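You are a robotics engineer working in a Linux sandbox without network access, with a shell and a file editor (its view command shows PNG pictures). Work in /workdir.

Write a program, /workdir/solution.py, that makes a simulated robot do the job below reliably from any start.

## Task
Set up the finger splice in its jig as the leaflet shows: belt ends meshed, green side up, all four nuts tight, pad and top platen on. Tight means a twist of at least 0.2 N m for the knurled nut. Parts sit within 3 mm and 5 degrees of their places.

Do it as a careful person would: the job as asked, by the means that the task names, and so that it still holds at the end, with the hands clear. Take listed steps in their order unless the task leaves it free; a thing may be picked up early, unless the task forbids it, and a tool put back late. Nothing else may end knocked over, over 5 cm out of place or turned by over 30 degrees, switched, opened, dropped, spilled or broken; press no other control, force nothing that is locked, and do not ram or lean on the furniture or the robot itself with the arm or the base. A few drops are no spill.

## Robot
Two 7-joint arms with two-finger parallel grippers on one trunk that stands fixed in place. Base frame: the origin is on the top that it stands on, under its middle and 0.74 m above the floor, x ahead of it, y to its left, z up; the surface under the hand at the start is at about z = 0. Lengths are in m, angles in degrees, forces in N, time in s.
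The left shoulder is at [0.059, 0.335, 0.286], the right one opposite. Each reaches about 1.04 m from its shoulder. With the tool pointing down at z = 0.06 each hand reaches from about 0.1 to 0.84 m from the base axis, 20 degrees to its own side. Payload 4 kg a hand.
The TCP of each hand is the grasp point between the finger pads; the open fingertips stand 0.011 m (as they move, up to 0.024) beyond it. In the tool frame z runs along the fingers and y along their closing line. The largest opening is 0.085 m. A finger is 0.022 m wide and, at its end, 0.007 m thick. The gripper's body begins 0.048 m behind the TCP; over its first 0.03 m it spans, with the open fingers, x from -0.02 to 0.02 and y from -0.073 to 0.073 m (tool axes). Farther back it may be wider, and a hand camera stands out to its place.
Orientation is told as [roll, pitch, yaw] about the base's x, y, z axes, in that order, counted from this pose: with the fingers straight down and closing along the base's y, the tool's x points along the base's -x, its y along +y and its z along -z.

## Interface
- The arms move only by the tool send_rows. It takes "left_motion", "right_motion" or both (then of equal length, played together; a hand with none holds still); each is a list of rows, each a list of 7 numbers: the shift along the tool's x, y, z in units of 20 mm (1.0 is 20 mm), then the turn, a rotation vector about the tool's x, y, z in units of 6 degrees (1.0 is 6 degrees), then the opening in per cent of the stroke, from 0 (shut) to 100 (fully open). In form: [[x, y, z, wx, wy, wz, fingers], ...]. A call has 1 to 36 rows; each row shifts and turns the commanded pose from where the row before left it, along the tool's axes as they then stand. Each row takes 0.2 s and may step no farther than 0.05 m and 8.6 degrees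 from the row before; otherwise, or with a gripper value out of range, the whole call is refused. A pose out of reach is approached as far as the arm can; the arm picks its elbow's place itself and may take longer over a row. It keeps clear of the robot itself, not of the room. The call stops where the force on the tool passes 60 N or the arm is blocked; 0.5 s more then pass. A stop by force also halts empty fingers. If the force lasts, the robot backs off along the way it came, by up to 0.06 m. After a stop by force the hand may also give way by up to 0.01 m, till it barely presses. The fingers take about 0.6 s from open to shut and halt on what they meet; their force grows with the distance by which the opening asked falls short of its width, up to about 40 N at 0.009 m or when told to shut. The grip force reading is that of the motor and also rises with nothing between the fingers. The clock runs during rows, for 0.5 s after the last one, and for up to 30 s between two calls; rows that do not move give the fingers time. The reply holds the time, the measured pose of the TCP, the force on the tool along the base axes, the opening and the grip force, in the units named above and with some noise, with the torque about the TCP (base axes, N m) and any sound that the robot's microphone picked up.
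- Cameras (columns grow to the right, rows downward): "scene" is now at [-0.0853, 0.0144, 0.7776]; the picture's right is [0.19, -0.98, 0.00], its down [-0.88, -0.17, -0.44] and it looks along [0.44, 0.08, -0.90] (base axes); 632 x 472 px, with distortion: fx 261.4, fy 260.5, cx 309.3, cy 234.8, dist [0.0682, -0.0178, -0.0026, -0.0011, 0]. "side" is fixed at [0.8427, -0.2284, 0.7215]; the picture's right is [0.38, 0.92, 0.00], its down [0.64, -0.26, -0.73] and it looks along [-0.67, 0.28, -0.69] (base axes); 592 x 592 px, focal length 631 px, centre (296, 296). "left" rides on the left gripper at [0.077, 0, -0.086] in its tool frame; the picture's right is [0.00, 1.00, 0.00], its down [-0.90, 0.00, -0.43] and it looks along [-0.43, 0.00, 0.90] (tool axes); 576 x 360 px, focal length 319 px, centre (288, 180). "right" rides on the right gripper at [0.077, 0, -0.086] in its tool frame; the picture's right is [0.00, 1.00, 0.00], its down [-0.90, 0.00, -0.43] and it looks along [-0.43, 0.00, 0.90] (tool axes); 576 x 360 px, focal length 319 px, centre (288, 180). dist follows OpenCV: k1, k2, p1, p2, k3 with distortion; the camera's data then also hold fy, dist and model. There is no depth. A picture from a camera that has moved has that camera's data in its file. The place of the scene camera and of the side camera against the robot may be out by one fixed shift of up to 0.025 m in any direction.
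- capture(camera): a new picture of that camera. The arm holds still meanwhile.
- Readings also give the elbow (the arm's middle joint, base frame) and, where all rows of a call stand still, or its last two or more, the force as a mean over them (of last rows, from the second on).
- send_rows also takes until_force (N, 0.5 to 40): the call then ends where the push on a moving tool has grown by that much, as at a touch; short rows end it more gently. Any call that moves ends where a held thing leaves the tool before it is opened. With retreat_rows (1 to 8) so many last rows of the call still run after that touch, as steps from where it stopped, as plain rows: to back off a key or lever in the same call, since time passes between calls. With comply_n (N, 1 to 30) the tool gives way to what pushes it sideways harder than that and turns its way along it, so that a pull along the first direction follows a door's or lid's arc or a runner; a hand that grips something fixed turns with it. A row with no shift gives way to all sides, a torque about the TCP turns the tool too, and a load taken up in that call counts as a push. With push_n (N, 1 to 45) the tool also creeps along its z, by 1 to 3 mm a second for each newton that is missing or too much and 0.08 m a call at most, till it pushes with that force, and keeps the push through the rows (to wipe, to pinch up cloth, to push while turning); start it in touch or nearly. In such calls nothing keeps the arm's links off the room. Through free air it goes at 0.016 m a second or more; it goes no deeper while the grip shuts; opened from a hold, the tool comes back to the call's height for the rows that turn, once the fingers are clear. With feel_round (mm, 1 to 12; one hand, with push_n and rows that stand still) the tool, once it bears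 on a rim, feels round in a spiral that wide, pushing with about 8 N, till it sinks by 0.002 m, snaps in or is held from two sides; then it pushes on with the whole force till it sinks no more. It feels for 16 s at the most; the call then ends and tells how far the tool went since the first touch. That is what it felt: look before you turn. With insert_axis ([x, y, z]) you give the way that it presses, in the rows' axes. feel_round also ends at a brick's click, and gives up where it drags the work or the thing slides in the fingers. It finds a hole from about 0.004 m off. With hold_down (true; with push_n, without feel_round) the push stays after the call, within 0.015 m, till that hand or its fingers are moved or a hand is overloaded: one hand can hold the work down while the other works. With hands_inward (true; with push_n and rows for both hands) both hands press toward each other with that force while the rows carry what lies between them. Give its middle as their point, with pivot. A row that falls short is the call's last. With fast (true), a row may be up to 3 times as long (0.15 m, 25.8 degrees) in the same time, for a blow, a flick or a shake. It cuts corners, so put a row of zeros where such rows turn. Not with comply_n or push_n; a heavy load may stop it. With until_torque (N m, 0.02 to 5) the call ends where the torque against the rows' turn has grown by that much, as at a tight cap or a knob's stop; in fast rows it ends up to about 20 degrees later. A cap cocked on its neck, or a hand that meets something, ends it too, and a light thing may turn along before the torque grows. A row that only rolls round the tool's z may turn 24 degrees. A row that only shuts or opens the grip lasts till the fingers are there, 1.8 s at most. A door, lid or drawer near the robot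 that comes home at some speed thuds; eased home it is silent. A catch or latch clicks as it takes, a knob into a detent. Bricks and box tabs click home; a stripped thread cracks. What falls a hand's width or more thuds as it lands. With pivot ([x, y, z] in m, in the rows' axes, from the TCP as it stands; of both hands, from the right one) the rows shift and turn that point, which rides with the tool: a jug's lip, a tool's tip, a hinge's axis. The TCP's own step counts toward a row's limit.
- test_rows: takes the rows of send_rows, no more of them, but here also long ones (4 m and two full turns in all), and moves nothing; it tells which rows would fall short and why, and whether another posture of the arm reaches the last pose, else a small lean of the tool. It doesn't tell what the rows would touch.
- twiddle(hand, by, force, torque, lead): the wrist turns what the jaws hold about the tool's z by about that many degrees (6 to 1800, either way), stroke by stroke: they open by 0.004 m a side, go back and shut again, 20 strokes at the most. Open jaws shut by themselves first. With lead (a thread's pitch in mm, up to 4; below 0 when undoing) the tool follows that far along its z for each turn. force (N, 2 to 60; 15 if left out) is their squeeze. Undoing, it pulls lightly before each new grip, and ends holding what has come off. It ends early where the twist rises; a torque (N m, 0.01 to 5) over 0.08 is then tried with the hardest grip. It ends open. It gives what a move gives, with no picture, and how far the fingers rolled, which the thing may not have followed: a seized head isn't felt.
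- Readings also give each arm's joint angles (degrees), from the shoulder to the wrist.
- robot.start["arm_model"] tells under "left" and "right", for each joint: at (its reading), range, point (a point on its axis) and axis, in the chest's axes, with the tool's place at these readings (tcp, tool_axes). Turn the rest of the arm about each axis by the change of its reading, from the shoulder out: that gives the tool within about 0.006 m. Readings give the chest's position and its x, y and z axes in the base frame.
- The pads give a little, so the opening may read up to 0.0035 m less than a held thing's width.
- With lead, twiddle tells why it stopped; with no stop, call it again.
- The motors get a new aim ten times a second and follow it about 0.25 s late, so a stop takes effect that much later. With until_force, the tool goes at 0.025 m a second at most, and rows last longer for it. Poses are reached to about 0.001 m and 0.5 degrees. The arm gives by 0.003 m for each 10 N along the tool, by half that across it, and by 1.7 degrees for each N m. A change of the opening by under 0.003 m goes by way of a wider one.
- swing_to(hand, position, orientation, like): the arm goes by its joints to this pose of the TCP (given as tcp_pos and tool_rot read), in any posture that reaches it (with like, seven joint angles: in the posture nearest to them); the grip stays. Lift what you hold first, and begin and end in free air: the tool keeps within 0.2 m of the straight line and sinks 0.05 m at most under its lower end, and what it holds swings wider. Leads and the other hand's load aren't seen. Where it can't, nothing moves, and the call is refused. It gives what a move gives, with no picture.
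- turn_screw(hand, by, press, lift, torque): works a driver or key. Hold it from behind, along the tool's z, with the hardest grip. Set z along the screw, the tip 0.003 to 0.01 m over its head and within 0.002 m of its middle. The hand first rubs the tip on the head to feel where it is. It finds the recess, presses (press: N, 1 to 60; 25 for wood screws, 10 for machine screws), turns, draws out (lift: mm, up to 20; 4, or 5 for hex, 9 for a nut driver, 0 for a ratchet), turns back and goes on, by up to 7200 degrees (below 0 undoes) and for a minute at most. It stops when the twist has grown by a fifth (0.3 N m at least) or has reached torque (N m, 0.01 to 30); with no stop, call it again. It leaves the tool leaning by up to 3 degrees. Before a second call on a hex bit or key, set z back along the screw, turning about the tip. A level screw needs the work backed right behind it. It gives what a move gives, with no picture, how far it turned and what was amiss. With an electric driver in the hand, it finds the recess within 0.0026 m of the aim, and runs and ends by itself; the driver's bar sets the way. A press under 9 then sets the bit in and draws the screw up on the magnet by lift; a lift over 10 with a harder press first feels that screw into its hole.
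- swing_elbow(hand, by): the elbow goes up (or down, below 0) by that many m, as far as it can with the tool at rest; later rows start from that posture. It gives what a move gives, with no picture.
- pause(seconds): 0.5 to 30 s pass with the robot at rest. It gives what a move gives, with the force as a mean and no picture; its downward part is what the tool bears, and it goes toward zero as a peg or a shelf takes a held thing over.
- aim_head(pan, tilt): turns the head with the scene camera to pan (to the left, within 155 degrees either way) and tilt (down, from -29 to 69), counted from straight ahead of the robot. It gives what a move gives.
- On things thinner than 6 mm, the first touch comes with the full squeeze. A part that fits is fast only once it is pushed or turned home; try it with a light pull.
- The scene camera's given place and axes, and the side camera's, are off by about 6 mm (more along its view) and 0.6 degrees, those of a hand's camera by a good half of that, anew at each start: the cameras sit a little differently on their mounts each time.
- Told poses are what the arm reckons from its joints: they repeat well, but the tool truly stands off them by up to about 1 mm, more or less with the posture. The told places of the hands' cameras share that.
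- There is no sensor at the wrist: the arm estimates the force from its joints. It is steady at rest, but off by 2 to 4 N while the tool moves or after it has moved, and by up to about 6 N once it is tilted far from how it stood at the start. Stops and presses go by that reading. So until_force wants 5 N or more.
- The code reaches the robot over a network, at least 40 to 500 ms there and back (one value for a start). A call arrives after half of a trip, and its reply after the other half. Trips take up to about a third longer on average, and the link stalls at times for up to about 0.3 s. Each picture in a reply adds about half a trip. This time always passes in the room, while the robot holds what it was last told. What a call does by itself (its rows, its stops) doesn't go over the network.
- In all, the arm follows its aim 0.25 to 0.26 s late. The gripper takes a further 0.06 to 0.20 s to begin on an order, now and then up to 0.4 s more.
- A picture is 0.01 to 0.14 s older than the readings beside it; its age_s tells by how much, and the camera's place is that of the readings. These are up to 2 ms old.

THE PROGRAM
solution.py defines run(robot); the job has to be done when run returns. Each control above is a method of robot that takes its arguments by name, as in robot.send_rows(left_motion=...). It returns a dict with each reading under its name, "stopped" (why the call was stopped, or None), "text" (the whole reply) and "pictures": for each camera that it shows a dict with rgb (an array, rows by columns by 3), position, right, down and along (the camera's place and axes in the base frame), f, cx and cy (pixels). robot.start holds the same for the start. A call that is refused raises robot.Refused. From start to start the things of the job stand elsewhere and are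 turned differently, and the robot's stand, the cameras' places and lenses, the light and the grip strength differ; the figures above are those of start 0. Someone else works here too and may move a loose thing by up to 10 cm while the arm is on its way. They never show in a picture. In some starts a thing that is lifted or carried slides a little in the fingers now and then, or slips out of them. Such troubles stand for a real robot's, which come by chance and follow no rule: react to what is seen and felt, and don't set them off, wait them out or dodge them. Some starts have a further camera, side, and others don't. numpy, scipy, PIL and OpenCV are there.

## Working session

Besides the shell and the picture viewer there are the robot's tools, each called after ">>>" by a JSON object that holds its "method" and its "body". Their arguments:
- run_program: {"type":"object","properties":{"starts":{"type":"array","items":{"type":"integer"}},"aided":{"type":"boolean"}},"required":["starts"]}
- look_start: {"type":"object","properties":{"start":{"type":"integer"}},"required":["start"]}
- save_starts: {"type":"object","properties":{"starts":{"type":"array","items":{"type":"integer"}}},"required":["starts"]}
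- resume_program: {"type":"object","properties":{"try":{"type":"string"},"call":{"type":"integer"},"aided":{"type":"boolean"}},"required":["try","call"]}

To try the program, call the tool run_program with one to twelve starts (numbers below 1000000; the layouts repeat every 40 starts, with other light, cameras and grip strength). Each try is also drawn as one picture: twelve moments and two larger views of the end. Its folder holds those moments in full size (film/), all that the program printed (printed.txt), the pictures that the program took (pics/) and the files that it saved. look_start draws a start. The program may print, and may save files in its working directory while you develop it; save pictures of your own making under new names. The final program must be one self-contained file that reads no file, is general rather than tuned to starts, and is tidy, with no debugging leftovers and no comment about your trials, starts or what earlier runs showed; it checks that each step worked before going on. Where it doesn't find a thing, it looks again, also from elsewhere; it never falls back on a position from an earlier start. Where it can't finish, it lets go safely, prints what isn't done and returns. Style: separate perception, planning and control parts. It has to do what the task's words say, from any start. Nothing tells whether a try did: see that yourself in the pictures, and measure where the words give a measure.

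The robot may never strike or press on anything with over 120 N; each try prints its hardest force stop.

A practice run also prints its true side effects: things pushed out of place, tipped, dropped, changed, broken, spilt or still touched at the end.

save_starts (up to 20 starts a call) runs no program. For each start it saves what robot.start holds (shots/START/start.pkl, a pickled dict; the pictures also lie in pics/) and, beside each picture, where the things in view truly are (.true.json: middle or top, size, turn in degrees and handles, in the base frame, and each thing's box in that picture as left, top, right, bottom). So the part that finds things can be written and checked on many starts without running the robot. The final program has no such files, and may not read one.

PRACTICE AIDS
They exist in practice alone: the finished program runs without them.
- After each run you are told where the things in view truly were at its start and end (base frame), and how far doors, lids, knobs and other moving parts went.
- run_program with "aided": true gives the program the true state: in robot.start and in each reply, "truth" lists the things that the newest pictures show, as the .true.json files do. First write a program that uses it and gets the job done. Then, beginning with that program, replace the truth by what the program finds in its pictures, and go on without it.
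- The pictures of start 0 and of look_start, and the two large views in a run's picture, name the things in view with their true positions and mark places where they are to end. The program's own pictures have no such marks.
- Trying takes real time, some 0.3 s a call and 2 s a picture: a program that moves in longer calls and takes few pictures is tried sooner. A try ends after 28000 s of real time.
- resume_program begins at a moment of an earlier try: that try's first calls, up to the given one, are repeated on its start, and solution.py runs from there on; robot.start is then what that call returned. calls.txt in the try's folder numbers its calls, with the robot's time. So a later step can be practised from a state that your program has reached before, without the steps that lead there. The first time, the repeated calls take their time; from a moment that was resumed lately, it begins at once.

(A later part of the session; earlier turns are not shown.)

```bash
cd /workdir/dev; cat src/4_planning.py src/5_control.py
```

```text
# ======================================================================================================
# Planning
# ======================================================================================================

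CARRY_HEIGHT = 70 * MM              # of a part's foot; clears all that lies on the bench or in the jig
RELEASE_PLAY = 4 * MM


class Chain:
    """An arm's joints, and the way in which they follow a path of the tool."""

    def __init__(self, model, chest):
        self.zero, self.limits = np.radians(model['at']), np.radians(model['range'])
        self.points = apply(chest, model['point'])
        axes = np.array(model['axis']) @ chest[:3, :3].T
        self.axes = axes / norm(axes, axis=1)[:, None]
        self.tool = chest @ pose(model['tcp'], np.transpose(model['tool_axes']))
        self.shoulder = np.append(self.points[0, :2], self.points[1, 2])
        self.column = Boxes.post(*self.shoulder[:2], 47 * MM, self.shoulder[2] + 50 * MM)
        aside = level_pose(*self.shoulder[:2], 0, np.sign(self.shoulder[1]) * 65 * DEG)
        self.parked = aside @ level_pose(0.45, 0, 0.33, np.pi) @ pose(axes=POINTING_DOWN)
        upper, lower = norm(np.diff(self.points[[1, 3, 5]], axis=0), axis=1)
        bends = np.array([self.limits[3, 1] - 1 * DEG, 14 * DEG])
        self.near, self.far = np.sqrt(upper ** 2 + lower ** 2 + 2 * upper * lower * np.cos(bends))

    def forward(self, joints):
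        """The tool's pose, and each joint's point and axis."""
        spin, shift, points, axes = np.eye(3), np.zeros(3), [], []
        for point, axis, angle in zip(self.points, self.axes, joints - self.zero):
            points.append(spin @ point + shift)
            axes.append(spin @ axis)
            spin = spin @ turn(axis * angle)
            shift = points[-1] - spin @ point
        return pose(shift, spin) @ self.tool, np.array(points), np.array(axes)

    def follow(self, joints, path):
        """The joint angles along a path, by the least joint motion; None if they leave their good range."""
        margins = np.array([4, 4, 55, 0.5, 55, 3, 6]) * DEG
        low = np.minimum(self.limits[:, 0] + margins, joints - 0.2 * DEG)
        high = np.maximum(self.limits[:, 1] - margins, joints + 0.2 * DEG)
        trail = []
        for target in path:
            for _ in range(2):
                tool, points, axes = self.forward(joints)
                error = np.append(target[:3, 3] - tool[:3, 3], turn_vector(target[:3, :3] @ tool[:3, :3].T))
                rates = np.hstack([np.cross(axes, tool[:3, 3] - points), axes])
                step = rates @ np.linalg.solve(rates.T @ rates + 1e-6 * np.eye(6), error)
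                joints = joints + step
            if abs(step).max() > 0.1 or (joints < low).any() or (joints > high).any():
                return None
            trail.append(joints)
        return trail

    def links(self, joints):
        shoulder, elbow, wrist = self.forward(joints)[1][[1, 3, 5]]
        return Boxes.rod(shoulder, elbow, 0.048) + Boxes.rod(elbow, wrist, 0.045)

    def strain(self, *tools):
        """A cost that grows toward the ends of the arm's reach, and is infinite beyond them."""
        spans = [norm(apply(tool, WRIST) - self.shoulder) for tool in tools]
        spare = min(min(spans) - self.near, self.far - max(spans))
        return 0.8 * max(0.0, 1 - spare / 0.04) if spare > 0 else np.inf

    def azimuth(self, tool):
        x, y, _ = apply(tool, WRIST) - self.shoulder
        return np.arctan2(y, x)

    def twist(self, tool):
        """How far the hand is turned from the middle of its range, where its camera is on the outside."""
        return wrapped(yaw_of(tool) - self.azimuth(tool))

    def upright(self, point, twist):
        """The pose of the tool pointing down at a point, with that twist."""
        tool = pose(point, POINTING_DOWN)
        return pose(point, turn(UP * (twist - self.twist(tool))) @ POINTING_DOWN)


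def sweep(start, end, centre, angle, bend):
    """Poses from start to end that turn by angle about the vertical.

    The wrist goes straight with bend 0, and on an arc round centre with bend 1.
    """
    ends = [complex(*(apply(frame, WRIST) - centre)[:2]) for frame in (start, end)]
    swing = np.angle(ends[1] / ends[0])
    lean = turn_vector(turn(-UP * angle) @ end[:3, :3] @ start[:3, :3].T)

    def at(k):
        arc = (abs(ends[0]) * (1 - k) + abs(ends[1]) * k) * np.exp(1j * (np.angle(ends[0]) + swing * k))
        wrist = (ends[0] * (1 - k) + ends[1] * k) * (1 - bend) + arc * bend
        axes = turn(UP * angle * k) @ turn(lean * k) @ start[:3, :3]
        x, y = (centre - axes @ WRIST)[:2] + (wrist.real, wrist.imag)
        return pose((x, y, start[2, 3] * (1 - k) + end[2, 3] * k), axes)

    speed = 6 * norm(np.diff([at(k)[:3, 3] for k in np.linspace(0, 1, 7)], axis=0), axis=1).max()
    count = int(max(speed / (42 * MM), np.hypot(angle, norm(lean)) / (7.5 * DEG))) + 1
    return [at(k) for k in np.arange(1, count + 1) / count]


def orbit(tool, axis_frame, angle, pitch=0.0):
    """Poses that carry the tool round a frame's z axis by angle, rising by pitch for each turn."""
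    count = int(abs(angle) / (8.2 * DEG)) + 1
    local = inverse(axis_frame) @ tool
    return [axis_frame @ level_pose(0, 0, pitch * a / (2 * np.pi), a) @ local
            for a in angle * np.arange(1, count + 1) / count]


def above(frame):
    """A part's pose, lifted to where it is carried."""
    return shifted(frame, UP * max(CARRY_HEIGHT - frame[2, 3], 35 * MM))


@dataclass(eq=False)
class Grip:
    """A way to hold a part."""
    kind: Kind
    hold: np.ndarray                # the tool in the part's frame
    play: float = 0.0               # between each open jaw and the part
    cost: float = 0.0

    @property
    def opening(self):
        return self.kind.width + 2 * self.play

    @cached_property
    def hand(self):
        """The hand on its way down and as it shuts, in the tool frame."""
        return gripper(self.opening) + fingers(self.kind.width)

    @property
    def load(self):
        return self.kind.solid.at(inverse(self.hold))


@lru_cache
def grips_of(kind, lean):
    """The grips of a kind of part with the tool leaning about its closing line, away from its camera."""
    half_finger = 11 * MM
    axes = turn((0, lean, 0)) @ POINTING_DOWN
    corner = np.array([half_finger * (1 - lean / (45 * DEG)), 0, kind.tip_height])
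    tool = pose(corner + axes @ (half_finger, 0, -finger_reach(kind.width)), axes)
    yaws = np.arange(0, 360, 180 if kind.symmetry else 15) * DEG
    return [Grip(kind, level_pose(place, 0, 0, yaw) @ tool, 7 * MM, 4 * lean + 0.25 * rank)
            for rank, place in enumerate(kind.grip_places) for yaw in yaws]


@dataclass(eq=False)
class Plan:
    """How an arm takes a part to a goal."""
    arm: 'Arm'
    part: Part
    grip: Grip
    goal: np.ndarray                # the part's pose there
    seated: bool                    # whether the goal is its seat, or a stop on the bench
    approach: list                  # legs, each a list of tool poses
    path: list                      # all tool poses of the plan


class Space:
    """The room in which one arm moves, while the other is parked."""

    def __init__(self, world, arm, other):
        self.world, self.arm, self.chain = world, arm, arm.chain
        far_arm = other.chain
        self.tall = (TRUNK + world.leaflet_solid + far_arm.column + gripper(FULL_OPENING).at(far_arm.parked)
                     + Boxes.rod(far_arm.shoulder + 0.1 * UP, apply(far_arm.parked, WRIST), 0.05)).grown(4 * MM)
        upright = self.tall + self.chain.column.grown(4 * MM)
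        self.solid = upright + world.built
        self.wide = upright.grown(14 * MM) + world.built

    def trail(self, joints, path, body, solid):
        """The joint angles at the end of a path, or None if the arm cannot go it with that body."""
        if body.at(*path).touch(solid):
            return None
        trail = self.chain.follow(joints, path)
        if trail is None or sum(map(self.chain.links, trail[::-3]), Boxes()).touch(self.tall):
            return None
        return trail[-1]

    def detours(self, start, end):
        """Yields the poses to pass between start and end: none, above them, or beside one of them."""
        yield []
        for height in (0.2, 0.36):
            yield [shifted(frame, UP * (height - frame[2, 3])) for frame in (start, end) if frame[2, 3] < height]
        sides = [shifted(frame, (x, y, 0.05)) for frame in (start, end) for x, y in circle(0.16, 8)]
        sides.sort(key=lambda side: gap(start, side)[0] + gap(side, end)[0])
        yield from ([side] for side in sides if self.chain.strain(side) < 0.5)

    def routes(self, joints, start, end, body):
        """Yields legs from start to end, the plainest first, with the joint angles at their end."""
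        chain = self.chain
        solid = self.solid if body.at(start, end).touch(self.wide) else self.wide
        for stops, bend, other_way in itertools.product(self.detours(start, end), (1, 0), (False, True)):
            legs = []
            for first, last in zip([start] + stops, stops + [end]):
                angle = wrapped(yaw_of(last) - yaw_of(first))
                if abs(angle) > 20 * DEG:
                    angle = (chain.twist(last) - chain.twist(first)
                             + wrapped(chain.azimuth(last) - chain.azimuth(first)))
                    angle -= other_way * np.copysign(2 * np.pi, angle)
                legs.append(sweep(first, last, chain.shoulder, angle, bend))
            reached = self.trail(joints, sum(legs, []), body, solid)
            if reached is not None:
                yield legs, reached

    def route(self, end):
        """Legs that take the arm, with what it holds, to a tool pose; None if there are none."""
        return next(self.routes(self.arm.joints, self.arm.tool, end, self.arm.body), (None,))[0]

    def dip_cost(self, hand, tool, hover):
        """What it costs to lower the hand from hover to tool; infinite if it does not fit there."""
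        cost = self.chain.strain(tool, hover)
        if np.isinf(cost):
            return cost
        hand = hand.at(tool, hover)
        if hand.touch(self.wide):
            cost += np.inf if hand.touch(self.solid) else 0.7
        return cost + 0.05 * self.chain.twist(tool) ** 2

    def grasp(self, part, grip):
        """The cost of taking a part with a grip, and the grip, narrower where that is needed."""
        tool, hover = part.pose @ grip.hold, above(part.pose) @ grip.hold
        cost = self.dip_cost(grip.hand, tool, hover)
        if np.isinf(cost):
            return cost, grip
        distance, angle = gap(self.arm.tool, hover)
        cost += distance + 0.03 * angle + 0.3 * (part.blur > 0) + 0.3 * self.arm.parked
        if part.blur:
            return cost + grip.cost, grip
        others = self.world.loose_solid(but=part, exact=True).grown(1 * MM)
        options = [(np.inf if option.hand.at(tool).touch(others) else
                    option.cost + 4 * self.world.clutter(part, tool, option.opening), option)
                   for option in (grip, replace(grip, play=2.5 * MM, cost=grip.cost + 0.5))]
        extra, grip = min(options, key=lambda option: option[0])
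        return cost + extra, grip

    def placing_cost(self, grip, goal):
        return self.dip_cost(replace(grip, play=RELEASE_PLAY).hand, goal @ grip.hold, above(goal) @ grip.hold)

    def carry(self, joints, start, grip, goals):
        """Goal, legs and way down for a part held at the tool pose start; None if there is no way."""
        body = gripper(grip.kind.width) + grip.load
        costs = [self.placing_cost(grip, goal) + np.dot(gap(start, goal @ grip.hold), (1, 0.1)) for goal in goals]
        for goal in [goals[k] for k in np.argsort(costs)[:3] if np.isfinite(costs[k])]:
            hover = above(goal) @ grip.hold
            down = line(hover, goal @ grip.hold)
            for legs, reached in itertools.islice(self.routes(joints, start, hover, body), 2):
                if self.chain.follow(reached, down + line(down[-1], hover)):
                    return goal, legs, down
        return None


class Planner:
    """Chooses arm, grip and route."""

    def __init__(self, world, arms):
        self.world, self.arms = world, arms
        self.failures = []          # tool poses at which a grasp went wrong

    def space(self, arm):
        return Space(self.world, arm, next(other for other in self.arms if other is not arm))

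    def choices(self, parts, leans, goals):
        """The cheapest ways to take one of the parts, as (space, part, grip)."""
        choices = []
        for space, part, lean in itertools.product(map(self.space, self.arms), parts, leans):
            for grip in grips_of(part.kind, lean):
                cost, grip = space.grasp(part, grip)
                if np.isfinite(cost):
                    cost += min(space.placing_cost(grip, goal) for goal in goals[::1 + len(goals) // 12])
                    cost += 2 * sum(max(np.divide(gap(part.pose @ grip.hold, failure), (6 * MM, 20 * DEG))) < 1
                                    for failure in self.failures)
                    choices.append((cost, space, part, grip))
        choices.sort(key=lambda choice: choice[0])
        return [choice[1:] for choice in choices[:30] if np.isfinite(choice[0])]

    def plans(self, parts, leans, goals, seated):
        """Yields plans that take one of the parts to one of the goals, the best first."""
        for space, part, grip in self.choices(parts, leans, goals):
            arm, hover = space.arm, above(part.pose) @ grip.hold
            dip = line(hover, part.pose @ grip.hold) + line(part.pose @ grip.hold, hover)
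            body = gripper(max(grip.opening, arm.width))
            for legs, joints in itertools.islice(space.routes(arm.joints, arm.tool, hover, body), 2):
                lifted = arm.chain.follow(joints, dip)
                carry = lifted and space.carry(lifted[-1], hover, grip, goals)
                if carry:
                    goal, onward, down = carry
                    yield Plan(arm, part, grip, goal, seated, legs, sum(legs + [dip] + onward + [down], []))
                    break

    def seat_poses(self, seat):
        return like_poses(seat.kind, self.world.jig @ seat.pose)

    def direct_plans(self, parts, seat):
        """Plans that take a part straight to its seat. A nut has to be held upright, to be turned."""
        leans = (0.0,) if seat.kind is NUT else tuple(np.arange(0, 41, 10) * DEG)
        return self.plans(parts, leans, self.seat_poses(seat), True)

    def fetch_plans(self, parts, seat, view):
        """Plans that move a part to a stop on the bench, from where it can be taken to its seat."""
        stops = self.free_stops(seat, view)
        return self.plans(parts, tuple(np.arange(0, 61, 10) * DEG), stops, False) if stops else iter(())

    def free_stops(self, seat, view):
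        """Poses on bare bench, near the jig, from which an upright hand takes a part to this seat with ease."""
        kind, world = seat.kind, self.world
        taken = world.fixtures + world.loose_solid()
        reach = abs(kind.outline).max(0) + (15 * MM, 27 * MM)
        room = Boxes((0, 0, 0.02), np.eye(3), (*reach, 0.02))
        floor = np.array([(x, y, 0) for x in np.linspace(-1, 1, 15) * reach[0]
                          for y in np.linspace(-1, 1, 7) * reach[1]])
        served = [(space, grip) for space in map(self.space, self.arms) for grip in grips_of(kind, 0.0)[:2]
                  if any(np.isfinite(space.placing_cost(grip, goal)) for goal in self.seat_poses(seat))]
        places = apply(world.jig, [(x, y, 0) for x, y in itertools.product(np.arange(-.45, .46, .03), repeat=2)])
        stops, used = [], []
        for place in sorted(places[places[:, 0] > 0.12], key=lambda place: norm(place - world.jig[:3, 3])):
            if len(used) < 6 and all(norm(place - other) > 0.1 for other in used):
                frames = like_poses(kind, level_pose(*place, yaw_of(world.jig)))
                if kind.symmetry:
                    frames = [frames[0] @ level_pose(0, 0, 0, yaw * DEG) for yaw in range(0, 360, 30)]
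                frames = [frame for frame in frames if not room.at(frame).touch(taken)
                          and bare_bench(view, apply(frame, floor), taken).all()]
                if any(space.placing_cost(grip, frame) < 0.5 for space, grip in served for frame in frames):
                    used.append(place)
                    stops += frames
        return stops
# ======================================================================================================
# Control
# ======================================================================================================

ROWS_PER_CALL = 36
PARKED_JOINTS = [-65, 19, 0, 79, 0, 82, 0]


class Trouble(Exception):
    """A step did not work."""


class Arm:
    """One arm with its gripper and its camera. Each move starts from the measured pose."""

    def __init__(self, robot, side):
        self.robot, self.side = robot, side
        start = robot.start
        self.chain = Chain(start['arm_model'][side], pose(start['chest position'], np.transpose(start['chest axes'])))
        self.read(start)
        self.tool_from_camera = inverse(View(start['pictures'][side]).told) @ self.tool
        self.jaws = FULL_OPENING    # the opening asked
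        self.grip = None            # how it holds a part
        self.held_width = 0.0
        self.parked = False
        self.tint = None
        self.mount = None

    def read(self, reply):
        angles = reply[f'{self.side}_tool_rot']
        axes = Rotation.from_euler('xyz', angles, degrees=True).as_matrix() @ POINTING_DOWN
        self.tool = pose(reply[f'{self.side}_tcp_pos'], axes)
        self.joints = np.radians(reply[f'{self.side}_joint angles'])
        self.width = reply[f'{self.side}_width']
        return reply

    @property
    def body(self):
        hand = gripper(self.width)
        return hand + self.grip.load if self.grip else hand

    @property
    def load_pose(self):
        return self.tool @ inverse(self.grip.hold)

    def look(self):
        view = View(self.robot.capture(camera=self.side)['pictures'][self.side], self.tint, self.mount)
        self.tool = view.told @ self.tool_from_camera
        view.cover = fingers(self.width).grown(2 * MM).at(self.tool)
        return view

    def rows(self, path, opening):
        steps = [inverse(here) @ there for here, there in zip([self.tool] + path, path)]
        percent = float(np.clip(100 * opening / FULL_OPENING, 0, 100))
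        return [[*map(float, step[:3, 3] / (20 * MM)), *map(float, turn_vector(step[:3, :3]) / (6 * DEG)), percent]
                for step in steps]

    def can_go(self, path, opening):
        """Whether the robot itself finds the path in reach and clear of its own body."""
        sparse = path[::-1][::1 + len(path) // ROWS_PER_CALL][::-1]
        try:
            return 'fall short' not in self.robot.test_rows(**{f'{self.side}_motion': self.rows(sparse, opening)})['text']
        except self.robot.Refused:
            return False

    def send(self, path, **options):
        """Runs a path; gives why it was stopped, or None."""
        self.parked = False
        rows = self.rows(path, self.jaws)
        for first in range(0, len(rows), ROWS_PER_CALL):
            motion = {f'{self.side}_motion': rows[first:first + ROWS_PER_CALL]}
            stopped = self.read(self.robot.send_rows(**motion, **options))['stopped']
            if self.grip and self.width < self.held_width - 3.5 * MM:
                name, self.grip = self.grip.kind.name, None
                raise Trouble(f'the {name} slipped out of the {self.side} hand')
            if stopped:
                return stopped
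        return None

    def go(self, *legs):
        for leg in legs:
            stopped = self.send(leg)
            distance, angle = gap(self.tool, leg[-1])
            if stopped or distance > 12 * MM or angle > 4 * DEG:
                raise Trouble(f'the {self.side} arm did not get where it was sent')

    def settle(self, target, tolerance=0.25 * MM):
        """Goes a short way to a pose, and takes out what is left of the error."""
        for _ in range(3):
            distance, angle = gap(self.tool, target)
            if distance + 0.08 * angle < tolerance + 0.15 * MM:
                return
            self.go(line(self.tool, target, 20 * MM) + [target])

    def feel(self, target, force, step=5 * MM):
        """Goes toward a pose until it touches something; tells whether it did."""
        return bool(self.send(line(self.tool, target, step) + [target], until_force=force))

    def rise(self, height):
        self.go(line(self.tool, shifted(self.tool, UP * height)))

    def set_jaws(self, opening):
        self.grip = None
        if abs(opening - self.jaws) > 0.5 * MM:
            self.jaws = opening
            self.send([self.tool] * 2)

    def shut(self, grip):
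        """Shuts the jaws on a part; tells whether they hold something of its width."""
        kind = grip.kind
        self.set_jaws(0.0 if kind.squeeze == 1 else kind.width - kind.squeeze * 9 * MM)
        self.send([self.tool] * 2)
        if -4 * MM < self.width - kind.width < 2 * MM:
            self.grip, self.held_width = grip, self.width
        return self.grip is not None

    def release(self):
        self.set_jaws(min(self.width + 2 * RELEASE_PLAY + 1 * MM, FULL_OPENING))

    def raise_elbow(self):
        """Brings the elbow back to the top of its circle, from where the arm turns farthest both ways."""
        if abs(self.joints[[2, 4]]).max() > 15 * DEG:
            with contextlib.suppress(self.robot.Refused):
                self.read(self.robot.swing_elbow(hand=self.side, by=0.3))

    def swing_to_parked(self):
        angles = Rotation.from_matrix(self.chain.parked[:3, :3] @ POINTING_DOWN).as_euler('xyz', degrees=True)
        self.read(self.robot.swing_to(hand=self.side, position=self.chain.parked[:3, 3].tolist(),
                                      orientation=angles.tolist(), like=PARKED_JOINTS))

    def twiddle(self, angle, torque):
        """Turns a nut clockwise by up to angle. Gives the torque at which it stopped, or None."""
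        text = self.read(self.robot.twiddle(hand=self.side, by=float(angle / DEG), force=15, torque=torque,
                                            lead=PITCH / MM))['text']
        self.jaws = self.width
        slipped = re.search(r'at about ([\d.]+) N m', text)
        if slipped:
            return float(slipped.group(1))
        return torque if 'rose to the torque asked for' in text else None
```

```bash
cd /workdir/dev; cat src/6_job.py src/9_debug.py; cat replay.py lib.py build.sh
```

```text
# ======================================================================================================
# The job
# ======================================================================================================

TIGHT_TORQUE, ASKED_TORQUE = 0.26, 0.34
SNUG_GAP = 0.8 * MM                 # left under a bar's first nut, so that the bar stays level for the second
NUDGES = np.array([(0, 0), (0, 0), (0, 0.7), (0, -0.7), (0.7, 0), (-0.7, 0)]) * MM


class Job:
    def __init__(self, robot):
        self.robot = robot
        self.arms = [Arm(robot, side) for side in ('left', 'right')]
        self.world = World()
        self.planner = Planner(self.world, self.arms)
        self.scene_shift = np.zeros(3)
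        self.loose_nuts = [seat for seat in self.world.seats if seat.kind is NUT]

    def do(self):
        self.get_bearings()
        for seat in self.world.seats:
            self.fill(seat)
            if seat.kind is NUT:
                self.run_down(seat)
        self.park_all()

    def undone(self):
        missing = [f'{seat.kind.name} not in place' for seat in self.world.seats if not seat.filled]
        return missing + ['nut not tight' for seat in self.loose_nuts if seat.filled]

    # -------------------------------------------------------------------------------- moving about

    def move(self, arm, tool):
        """Takes an arm to a pose in free air, the other one parked; tells whether there was a way."""
        legs = self.planner.space(arm).route(tool)
        if legs is None or not self.make_way(arm).can_go(sum(legs, []), arm.jaws):
            return False
        arm.go(*legs)
        return True

    def make_way(self, arm):
        for other in self.arms:
            if other is not arm:
                self.park(other)
        return arm

    def park(self, arm):
        if arm.parked:
            return
        arm.raise_elbow()
        legs = self.planner.space(arm).route(arm.chain.parked)
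        if legs and arm.can_go(sum(legs, []), arm.jaws):
            arm.go(*legs)
        else:
            self.climb(arm)
        if not gap(arm.tool, arm.chain.parked)[0] < 0.02 or abs(arm.joints[[2, 4]]).max() > 75 * DEG:
            arm.swing_to_parked()
        arm.parked = True

    def park_all(self):
        for arm in self.arms:
            self.park(arm)

    @staticmethod
    def climb(arm):
        """Lifts the hand over the leaflet's height, drawing it in where it is far out."""
        outward = (apply(arm.tool, WRIST) - arm.chain.shoulder) * (1, 1, 0)
        inward = -outward * max(0.0, 1 - 0.55 / norm(outward))
        arm.go(line(arm.tool, shifted(arm.tool, inward + UP * max(0.0, 0.37 - arm.tool[2, 3]))))

    # -------------------------------------------------------------------------------- finding things

    def scene_view(self):
        picture = self.robot.capture(camera='scene')['pictures']['scene']
        view = View(picture)
        return View(picture, view.tint, inverse(view.told) @ shifted(view.told, self.scene_shift))

    def get_bearings(self):
        """Finds the jig and the leaflet, measures both hand cameras against the jig, and notes the parts."""
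        world = self.world
        for arm in self.arms:
            self.climb(arm)
        self.park_all()
        for aim in (None, (0, 62), (35, 55), (-35, 55)):
            if aim:
                self.robot.aim_head(pan=aim[0], tilt=aim[1])
            view = self.scene_view()
            world.jig = find_jig(view, (0.45, 0), 0.55)
            if world.jig is not None:
                world.leaflet = find_leaflet(view, world.jig)
            if world.leaflet is not None:
                break
        if world.jig is None:
            raise Trouble('the jig was not found')
        seen_jig, seen_leaflet = world.jig, world.leaflet
        for arm in sorted(self.arms, key=lambda arm: -norm(arm.chain.shoulder - world.jig[:3, 3])):
            self.measure_camera(arm)
            self.scene_shift = (world.jig - seen_jig)[:3, 3]
            if seen_leaflet is not None:
                world.leaflet = shifted(seen_leaflet, self.scene_shift)
        world.note(View(view.picture, view.tint, inverse(view.told) @ shifted(view.told, self.scene_shift)),
                   world.jig[:3, 3], 0.6)

    def measure_camera(self, arm):
        """Looks at the jig with the hand turned in several ways, which shows how its camera really sits."""
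        world, views, poses = self.world, [], []
        spots = apply(world.jig, [(u * MM, 0, 0) for u in (0, 30, -30, 60, -60, 90, -90)])
        spot = min(spots, key=lambda spot: arm.chain.strain(pose(spot + 0.1 * UP, POINTING_DOWN)))
        for twist, height in ((0, 0.17), (100, 0.1), (0, 0.1), (-100, 0.1), (50, 0.13), (-50, 0.13), (150, 0.13)):
            if len(views) < 4 and self.move(arm, arm.chain.upright(spot + UP * height, twist * DEG)):
                view = arm.look()
                arm.tint = view.tint if arm.tint is None else arm.tint
                rough = world.jig if views else find_jig(view, world.jig[:3, 3], 0.06)
                fit = rough is not None and fit_jig(view, nearest_like(LOWER_PLATEN, rough, world.jig), reach=12)
                if fit and fit.share > 0.8:
                    views.append(view)
                    poses.append(fit.pose)
                    arm.mount, world.jig = calibrate(views, poses)
        if len(views) < 2:
            raise Trouble(f'the {arm.side} camera did not make out the jig')

    def look_around(self, arm, half):
        """Notes the parts that a hand's camera sees around the spot it points at."""
        view = arm.look()
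        ahead = view.camera[:3, 2]
        self.world.note(view, view.eye - ahead * view.eye[2] / min(ahead[2], -0.5), half)
        return view

    def lookouts(self):
        """Looks for parts from ever more places; yields after each look."""
        for arm in self.arms:
            if not arm.parked and self.move(arm, arm.chain.upright(arm.tool[:3, 3] * (1, 1, 0) + 0.25 * UP, 0)):
                yield self.look_around(arm, 0.3)
        self.park_all()
        yield self.world.note(self.scene_view(), self.world.jig[:3, 3], 0.7)
        for arm in self.arms:
            yield self.look_around(arm, 0.42)
        for azimuth, twist in ((0, 0), (-50, 0), (-20, 170), (35, 170), (105, 0)):
            for arm in self.arms:
                angle = azimuth * DEG * np.sign(arm.chain.shoulder[1])
                spot = apply(level_pose(*arm.chain.shoulder[:2], 0, angle), (0.45, 0, 0.33))
                if self.move(arm, arm.chain.upright(spot, twist * DEG)):
                    yield self.look_around(arm, 0.42)

    def jig_in(self, view, part_solid):
        """The jig's pose as this very view shows it, for comparison with a part in the same view."""
        world = self.world
        fit = fit_jig(view, world.jig, (world.seated + part_solid).grown(2 * MM), reach=5)
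        return fit.pose if fit.good and gap(fit.pose, world.jig)[0] < 5 * MM else world.jig

    # -------------------------------------------------------------------------------- taking a part

    def candidates(self, seat):
        parts = self.world.loose(seat.kind)
        if parts:
            yield from self.planner.direct_plans(parts, seat)
            yield from self.planner.fetch_plans(parts, seat, self.scene_view())

    def plan_now(self, seat):
        plans = itertools.islice(self.candidates(seat), 25)
        return next((plan for plan in plans if self.make_way(plan.arm).can_go(plan.path, plan.grip.opening)), None)

    def choose(self, seat):
        """A plan for the seat that the robot confirms. Looks for parts as long as there is none."""
        for _ in itertools.chain([None], self.lookouts()):
            plan = self.plan_now(seat)
            if plan:
                return plan
        raise GivingUp(f'no {seat.kind.name} was found in reach')

    def take(self, seat):
        """Goes to a part for the seat, makes sure of where it lies, and lifts it."""
        for arm in self.arms:
            if not arm.parked:
                arm.raise_elbow()
        plan = self.choose(seat)
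        for _ in range(6):
            arm = plan.arm
            arm.jaws = plan.grip.opening
            arm.go(*plan.approach)
            self.world.parts.remove(plan.part)
            self.look_around(arm, 0.17)
            plan = self.choose(seat)
            distance, angle = gap(arm.tool, plan.approach[-1][-1])
            if plan.arm is arm and not plan.part.blur and distance < 0.04 and angle < 35 * DEG:
                self.grasp(plan)
                return plan
        raise Trouble(f'no {seat.kind.name} stayed where it was seen')

    def grasp(self, plan):
        arm, part, grip = plan.arm, plan.part, plan.grip
        tool, hover = part.pose @ grip.hold, above(part.pose) @ grip.hold
        self.planner.failures.append(tool)
        arm.jaws = grip.opening
        arm.go(*plan.approach)
        arm.settle(hover, 0.7 * MM)
        if arm.feel(shifted(tool, 2 * MM * UP), 9) and arm.tool[2, 3] > tool[2, 3] + 3 * MM:
            raise Trouble(f'the fingers met something on their way to the {part.kind.name}')
        self.world.parts.remove(part)
        fit = best_fit(arm.look(), part.kind, part.pose, spread_of(3, 3, 0.1, 0.1, 0.1, 3), [pose()])
        if not fit.good or gap(fit.pose, part.pose)[0] > 5 * MM:
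            raise Trouble(f'the {part.kind.name} is not between the fingers')
        arm.settle(fit.pose @ grip.hold)
        if not arm.shut(grip):
            raise Trouble(f'the fingers did not hold the {part.kind.name}')
        if arm.feel(shifted(arm.tool, 12 * MM * UP), 18):
            arm.release()
            raise Trouble(f'the {part.kind.name} did not come free')
        arm.go(line(arm.tool, above(fit.pose) @ grip.hold, 20 * MM))
        self.planner.failures.pop()
        self.check_grip(arm)

    @staticmethod
    def check_grip(arm):
        """Measures how the part sits in the fingers. Gives the view."""
        view = arm.look()
        fit = fit_held(view, arm.grip.kind, arm.load_pose)
        if fit.good:
            arm.grip = replace(arm.grip, hold=inverse(fit.pose) @ arm.tool)
        return view

    # -------------------------------------------------------------------------------- placing a part

    def carry(self, arm, goals):
        """Carries the held part to above one of the goals, and gives that goal."""
        way = self.planner.space(arm).carry(arm.joints, arm.tool, arm.grip, goals)
        if way is None:
            raise Trouble(f'there is no way to carry the {arm.grip.kind.name}')
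        goal, legs, _ = way
        arm.go(*legs)
        return goal

    def put_down(self, arm, stops):
        """Leaves the held part at one of the stops on the bench."""
        stop = self.carry(arm, stops)
        self.check_grip(arm)
        tool = stop @ arm.grip.hold
        arm.settle(above(stop) @ arm.grip.hold, 1 * MM)
        if not arm.feel(shifted(tool, 5 * MM * UP), 10):
            arm.feel(shifted(tool, -3 * MM * UP), 7, 2 * MM)
        self.world.parts.append(Part(arm.grip.kind, arm.load_pose, 3 * MM))
        arm.release()
        arm.rise(CARRY_HEIGHT)

    def line_up(self, arm, place, entry):
        """Holds the part just over its place in the jig, going by pictures that show both.

        Gives the tool's pose with the part in that place.
        """
        for _ in range(5):
            view = self.check_grip(arm)
            goal = self.jig_in(view, arm.grip.load.at(arm.tool)) @ place
            seated = goal @ arm.grip.hold
            target = shifted(seated, UP * (entry + 3 * MM - place[2, 3]))
            distance, angle = gap(arm.tool, target)
            if arm.tool[2, 3] > target[2, 3] + 5 * MM:
                arm.settle(shifted(target, UP * (arm.tool[2, 3] - target[2, 3])), 0.7 * MM)
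                if arm.feel(target, 10):
                    raise Trouble(f'the {arm.grip.kind.name} met something over the jig')
            arm.settle(target)
            if distance + 0.08 * angle < 1.5 * MM:
                break
        return seated

    def put_in(self, arm, seat, goal):
        """Puts the held part in its seat, and lets go of it."""
        goal = self.carry(arm, [goal] + self.planner.seat_poses(seat)[:0])
        place = inverse(self.world.jig) @ goal
        if seat.kind is NUT:
            place = self.wind_back(arm, place)
        for nudge in NUDGES:
            seated = self.line_up(arm, place @ pose((nudge[0] - seat.slide, nudge[1], 0)), seat.entry)
            waiting = arm.tool
            if self.start_nut(arm, seated) if seat.kind is NUT else self.lower(arm, seated, seat.slide):
                arm.release()
                return
            arm.go(line(arm.tool, shifted(arm.tool, UP * (waiting - arm.tool)[2, 3]), 10 * MM))
        raise Trouble(f'the {seat.kind.name} did not go into its place')

    @staticmethod
    def lower(arm, seated, slide):
        """Lowers the part till it bears; if that is in its seat, slides it home. Tells whether it is."""
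        arm.feel(shifted(seated, -2.5 * MM * UP), 10, 2 * MM)
        if arm.tool[2, 3] > seated[2, 3] + 2 * MM:
            return False
        if slide:
            arm.send([shifted(arm.tool, arm.load_pose[:3, 0] * slide + 0.3 * MM * UP)] * 2)
        return True

    def sits(self, arm, seat):
        """Whether the hand's camera shows a part lying true in the seat."""
        view = arm.look()
        jig = self.jig_in(view, seat.kind.solid.at(self.world.jig @ seat.pose))
        fit = best_fit(view, seat.kind, jig @ seat.pose, spread_of(3, 3, 1.5, 1, 1, 3), [pose()],
                       self.world.seated_over(seat), 6)
        distance, angle = gap(fit.pose, jig @ seat.pose)
        return fit.good and distance < 2.2 * MM and angle < 3 * DEG

    def fill(self, seat):
        for _ in range(10):
            try:
                plan = self.take(seat)
                arm = plan.arm
                if not plan.seated:
                    self.put_down(arm, [plan.goal])
                    continue
                self.put_in(arm, seat, plan.goal)
                if seat.kind is NUT:
                    seat.filled = True
                    return
                arm.rise(CARRY_HEIGHT - seat.pose[2, 3])
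                seat.filled = self.sits(arm, seat)
                if seat.filled:
                    return
                raise Trouble(f'the {seat.kind.name} does not lie true')
            except Trouble as trouble:
                print(f'Trying again: {trouble}.')
                self.recover(seat)
                if seat.filled:
                    return
        raise GivingUp(f'the {seat.kind.name} could not be put in its place')

    def recover(self, seat):
        """Frees the working arm after a mishap, and looks at what has become of the part."""
        for arm in self.arms:
            if arm.parked:
                continue
            self.free(arm, seat)
            self.look_around(arm, 0.2)

    def free(self, arm, seat):
        """Lifts the hand clear, and lays what it still holds on a free spot of the bench."""
        if not arm.grip:
            arm.release()
        lift = CARRY_HEIGHT + 30 * MM - arm.tool[2, 3]
        if lift > 0 and arm.feel(shifted(arm.tool, lift * UP), 20):
            arm.release()
            arm.rise(lift)
        if arm.grip:
            self.put_down(arm, self.planner.free_stops(seat, self.scene_view()))

    # -------------------------------------------------------------------------------- the nuts

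    def wind_back(self, arm, place):
        """Turns the held nut anticlockwise over its stud, to gain room for its first turn. Gives its place."""
        stud = self.world.jig @ place
        space = self.planner.space(arm)
        for twist in (160, 130, 100, 60):
            angle = twist * DEG - arm.chain.twist(arm.tool)
            back = orbit(arm.tool, stud, angle)
            if space.trail(arm.joints, back + orbit(back[-1], stud, -FIRST_TURN), arm.body, space.solid) is not None:
                arm.go(back)
                return place @ level_pose(0, 0, 0, angle)
        raise Trouble('the wrist has no room to start the nut')

    def start_nut(self, arm, seated):
        """Sets the nut on its stud and gives it a first turn. Tells whether the thread then holds it."""
        touching = shifted(seated, UP * (THREAD_START - BAR_TOP))
        arm.feel(shifted(touching, -3.5 * MM * UP), 6, 1 * MM)
        if arm.tool[2, 3] > touching[2, 3] + 1.3 * MM:
            return False
        stud = shifted(seated @ inverse(arm.grip.hold), 0 * UP)
        pressing = shifted(arm.tool, -1 * MM * UP)
        arm.send([pressing] + orbit(pressing, stud, -FIRST_TURN, PITCH))
        low = arm.tool[2, 3]
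        arm.feel(shifted(arm.tool, 6 * MM * UP), 11, 1.5 * MM)
        if arm.tool[2, 3] < low + 2 * MM:
            return True
        arm.rise(4 * MM)
        arm.go(orbit(arm.tool, stud, FIRST_TURN))
        return False

    def nut_on(self, arm, seat):
        """The pose of the nut on a stud, as the hand's camera shows it, and the gap under it."""
        view = arm.look()
        jig = self.jig_in(view, NUT.solid.at(self.world.jig @ seat.pose))
        expected = shifted(jig @ seat.pose, 2 * MM * UP)
        fit = best_fit(view, NUT, expected, spread_of(0.15, 0.15, 3, 0.1, 0.1, 1), [pose()], reach=10)
        if not fit.good:
            raise Trouble('there is no nut on the stud')
        return fit.pose, (inverse(jig @ seat.pose) @ fit.pose)[2, 3]

    def straddle(self, seat):
        """Puts open fingers round the nut on a stud. Gives the arm, and the gap under the nut."""
        stud = self.world.jig @ seat.pose
        lift = UP * (NUT.tip_height + finger_reach(NUT.width))
        for arm in self.arms:
            if not arm.parked and norm((arm.tool - stud)[:2, 3]) < 5 * MM:
                break
        else:
            arm = self.reach_over(above(stud)[:3, 3] + lift)
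        for _ in range(2):
            nut, space_below = self.nut_on(arm, seat)
            target = pose(nut[:3, 3] + lift, turn(UP * (yaw_of(arm.tool) + np.pi)) @ POINTING_DOWN)
            height = arm.tool[2, 3] - target[2, 3]
            if height < 5 * MM:
                break
            arm.settle(shifted(target, UP * height), 0.7 * MM)
            if arm.feel(target, 9):
                raise Trouble('the fingers met something on their way to the nut')
        arm.settle(target)
        return arm, space_below

    def reach_over(self, point):
        """Takes whichever arm can to this point over the jig, upright and open for a nut."""
        for arm in self.arms:
            if not arm.parked and arm.tool[2, 3] < point[2] - 5 * MM:
                arm.rise(point[2] - arm.tool[2, 3])
        for arm in sorted(self.arms, key=lambda arm: arm.chain.strain(pose(point, POINTING_DOWN)) + 0.6 * arm.parked):
            for twist in (np.clip(arm.chain.twist(arm.tool), -1, 1), 0, 1.5, -1.5):
                if self.move(arm, arm.chain.upright(point, twist)):
                    arm.set_jaws(NUT.width + 13 * MM)
                    return arm
        raise Trouble('no arm reaches the stud')

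    def run_down(self, seat):
        """Runs a started nut down. When both nuts of its bar are on, tightens them by turns."""
        mate = next(other for other in self.world.seats if other.kind is NUT and other is not seat
                    and np.isclose(other.pose[0, 3], seat.pose[0, 3]))
        if mate.filled:
            for nut in (seat, mate, seat):
                self.tighten(nut)
            self.loose_nuts = [nut for nut in self.loose_nuts if nut not in (seat, mate)]
        else:
            for _ in range(3):
                arm, space_below = self.straddle(seat)
                if space_below < SNUG_GAP + 0.5 * MM:
                    break
                arm.twiddle(min(space_below - SNUG_GAP, 2.9 * MM) / PITCH * 2 * np.pi, 0.08)
        for arm in self.arms:
            if not arm.parked:
                arm.rise(CARRY_HEIGHT - BAR_TOP)

    def tighten(self, seat):
        for _ in range(4):
            arm, _ = self.straddle(seat)
            torque = arm.twiddle(5 * 2 * np.pi, ASKED_TORQUE)
            if torque and torque >= TIGHT_TORQUE and self.nut_on(arm, seat)[1] < 2 * MM:
                return
        raise GivingUp('a nut did not come tight')

    def let_go(self):
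        """Leaves the bench safely after giving up."""
        seat = next((seat for seat in self.world.seats if not seat.filled), None)
        for arm in self.arms:
            with contextlib.suppress(Trouble, self.robot.Refused):
                if not arm.parked:
                    self.free(arm, seat)
                    self.park(arm)


class GivingUp(Exception):
    """A step did not work, though it was tried in all the ways there are."""


def run(robot):
    job = Job(robot)
    try:
        job.do()
        print('The splice is set up.')
    except (Trouble, GivingUp, robot.Refused) as reason:
        job.let_go()
        print(f'Stopped, as {reason}. Not done: {", ".join(job.undone()) or "parking the arms"}.')


# ---- development only -------------------------------------------------------------------------------
import pickle as _pickle, time as _time, traceback as _tb, functools as _ft
np.set_printoptions(precision=1, suppress=True, linewidth=220)
_REC, _T0, _NOW, _DEPTH = [], _time.time(), [0.0], [0]
def _show(T):
    return np.r_[T[:3, 3] * 1000, turn_vector(T[:3, :3] @ turn(-UP * yaw_of(T)))[:2] / DEG, yaw_of(T) / DEG]
def _log(*a): print(f'{len(_REC) - 1:3d} {_NOW[0]:5.0f}', ' ' * _DEPTH[0], *a)
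class _Proxy:
    def __init__(s, robot): s.r = robot; s.Refused = robot.Refused; s.start = robot.start; s.keep('start', {}, robot.start)
    def keep(s, name, k, r):
        if isinstance(r, dict):
            r = {a: b for a, b in r.items() if a != 'truth'}
            r['pictures'] = {c: {a: b for a, b in p.items() if a != 'rgb'} for c, p in r.get('pictures', {}).items()}
            _NOW[0] = r.get('t', _NOW[0])
        _REC.append((name, k, r))
    def __getattr__(s, name):
        def call(**k):
            try: r = getattr(s.r, name)(**k)
            except s.Refused as e:
                s.keep(name, k, str(e)); _log('REFUSED', name, e); raise
            s.keep(name, k, r)
            extra = [l[:170] for l in r['text'].split('\n') if not l.startswith(('left_', 'right_', 'chest', 'head', 't:', 'stops so', 'every row')) and 'joints allow' not in l and 'changed by as much' not in l]
            if extra and name != 'capture': _log('  >', name, extra)
            return r
        return call
def _trace(owner, name, before=None, after=None):
    raw = owner[name] if isinstance(owner, dict) else owner.__dict__[name]
    static = isinstance(raw, staticmethod); f = raw.__func__ if static else raw
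    @_ft.wraps(f)
    def g(*a, **k):
        if before: _log(name, *before(*a, **k)); _DEPTH[0] += 1
        try: r = f(*a, **k)
        finally: _DEPTH[0] -= bool(before)
        if after:
            out = after(r, *a, **k)
            if out is not None: _log(name, '=', *out)
        return r
    if isinstance(owner, dict): owner[name] = g
    else: setattr(owner, name, staticmethod(g) if static else g)
_G = globals()
def _fit(f, e): return (_show(inverse(e) @ f.pose), round(float(f.share), 2), f.count)
_trace(Job, 'fill', lambda s, seat: ('=====', seat.kind.name, f'real {_time.time() - _T0:.0f}'))
_trace(Job, 'park', None, lambda r, s, arm: None)
_trace(Job, 'measure_camera', None, lambda r, s, arm: (arm.side, arm.mount[:3, 3] * 1000, (turn_vector(arm.mount[:3, :3]) / DEG).round(2).tolist(), _show(s.world.jig)))
_trace(Job, 'get_bearings', None, lambda r, s: ('shift', s.scene_shift * 1000, 'leaflet', s.world.leaflet is not None and _show(s.world.leaflet)))
_trace(World, 'note', None, lambda r, w, v, c, h: (h, [(p.kind.name[:5], *(int(x * 1000) for x in p.pose[:3, 3]), *([round(p.blur * 1000)] if p.blur else [])) for p in w.parts if h > .25 or norm((p.pose[:3, 3] - c)[:2]) < h * 1.3],))
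_trace(Job, 'plan_now', None, lambda p, s, seat: ('none',) if p is None else (p.arm.side, 'seat' if p.seated else 'FETCH', _show(p.part.pose), 'lean', round(slope_of(p.grip.hold) / DEG), 'play', p.grip.play, 'at', (p.grip.hold[:3, 3] * 1000).round(), 'legs', len(p.approach), (p.arm.joints / DEG).round()))
_trace(_G, 'fit_held', None, lambda f, v, k, e: _fit(f, e))
_trace(_G, 'fit_jig', None, lambda f, v, e, *a, **k: _fit(f, e))
_trace(_G, 'best_fit', None, lambda f, v, k, e, sp, *a, **kw: _fit(f, e) if _tb.extract_stack()[-3].name in ('grasp', 'sits', 'nut_on') else None)
_trace(Arm, 'feel', None, lambda r, a, t, *x: (r, (a.tool - t)[:3, 3] * 1000))
_trace(Arm, 'shut', None, lambda r, a, g: (r, a.width))
_trace(Arm, 'swing_to_parked', lambda a: (a.side, (a.joints / DEG).round()))
_trace(Arm, 'twiddle', None, lambda r, a, an, t: (r, round(an / DEG), _show(a.tool)[:3]))
_trace(Job, 'lower', None, lambda r, a, s, *x: (r, (a.tool - s)[:3, 3] * 1000))
_trace(Job, 'start_nut', None, lambda r, j, a, s: (r, (a.tool - s)[:3, 3] * 1000))
_trace(Job, 'nut_on', None, lambda r, *a: (round(r[1] * 1000, 2),))
_trace(Job, 'sits', None, lambda r, *a: (r,))
_run = run
def run(robot):
    try: _run(_Proxy(robot))
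    except Exception: print(_tb.format_exc())
    finally:
        _log(f'END real {_time.time() - _T0:.0f} cpu {_time.process_time():.0f}')
        if not hasattr(robot, 'replay'): _pickle.dump(_REC, open('rec.pkl', 'wb'))
"""python3 replay.py TRY : runs the current sources on the recorded replies of a try."""
import sys,glob,pickle,re,cv2,numpy as np
class Done(BaseException): pass
def load(name):
    d=f'/workdir/runs/{name}'; rec=pickle.load(open(d+'/rec.pkl','rb'))
    files=sorted(glob.glob(d+'/pics/*.png'),key=lambda f:int(re.search(r'/(\d+)_\w+\.png',f).group(1)))
    first=[f for f in files if '/000_' in f]; rest=[f for f in files if '/000_' not in f]
    for n,(c,k,r) in enumerate(rec):
        if isinstance(r,dict):
            for cam,p in r.get('pictures',{}).items():
                p['file']=d+f'/pics/000_{cam}.png' if n==0 else rest.pop(0); assert cam in p['file']
    return rec
def with_rgb(r):
    r=dict(r); r['pictures']={c:dict(p,rgb=cv2.imread(p['file'])[:,:,::-1].copy()) for c,p in r.get('pictures',{}).items()}; return r
class Replay:
    replay=True
    class Refused(Exception): pass
    def __init__(s,name,upto=10**9): s.rec=load(name); s.start=with_rgb(s.rec[0][2]); s.n=0; s.upto=upto
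    def __getattr__(s,name):
        def call(**k):
            s.n+=1
            if s.n>=len(s.rec) or s.n>s.upto or s.rec[s.n][0]!=name: raise Done(f'replay ends at {s.n}: {name}')
            r=s.rec[s.n][2]
            if isinstance(r,str): raise s.Refused(r)
            return with_rgb(r)
        return call
def state(name,upto,debug=False,src=None):
    """Globals and job of the try's own program, stopped before call upto+1."""
    G={'__name__':'sol'}; text=open(src or f'/workdir/runs/{name}/solution.py').read()
    exec(compile(text if debug else text.split('# ---- development only')[0],'sol','exec'),G)
    R=Replay(name,upto); job=G['Job'](G['_Proxy'](R) if debug else R)
    try: job.do()
    except Done as e: print(e)
    return G,job,R
if __name__=='__main__':
    state(sys.argv[1],int(sys.argv[2]) if sys.argv[2:] else 10**9,True,'/workdir/solution.py')
import sys,glob,pickle,json,time
sys.path.insert(0,'/workdir/dev')
for _f in sorted(glob.glob('/workdir/dev/src/[1-6]*.py')): exec(compile(open(_f).read(),_f,'exec'))
from truth import things
from look import grid
np.set_printoptions(precision=2,suppress=True,linewidth=200)
NAMES={'lower platen':LOWER_PLATEN,'fingered belt end':BELT,'clamp bar':BAR,'knurled nut':NUT,'silicone pad':PAD,'top platen':TOP_PLATEN}
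def true_part(t):
    k=NAMES[t['name']]; return Part(k,level_pose(*t['centre'][:2],t['foot_top_z'][0],(t['yaw']+(0 if k is BELT else 90))*DEG))
def true_leaflet(t): return level_pose(*t['centre'][:2],0,(t['yaw']+90)*DEG)@pose((-.0965,0,0))
IDS=[i for i in range(40) if i!=19]
def draw(im,view,edges,T,k=1.5,col=(0,0,255),cover=None):
    for rows in edges(apply(inverse(T),view.eye)).values():
        X=apply(T,rows[:,:3]); X=X[view.shows(X,cover)]
        for q in view.project(X): cv2.circle(im,tuple(int(v*16) for v in (q+.5)*k-.5),12,col,-1,cv2.LINE_AA,4)
def big(view,k=1.5): return cv2.resize(view.rgb[:,:,::-1],None,fx=k,fy=k,interpolation=cv2.INTER_CUBIC)
#!/bin/bash
cd /workdir/dev/src
python3 - "$1" <<'P'
import glob,sys
parts=[open(f).read().rstrip('\n') for f in sorted(glob.glob('[1-6]_*.py'))]
s='\n\n\n'.join(parts)+'\n'
if sys.argv[1]!='final': s+=open('9_debug.py').read()
open('/workdir/solution.py','w').write(s); compile(s,'solution.py','exec'); print(len(s.splitlines()),'lines')
P
```

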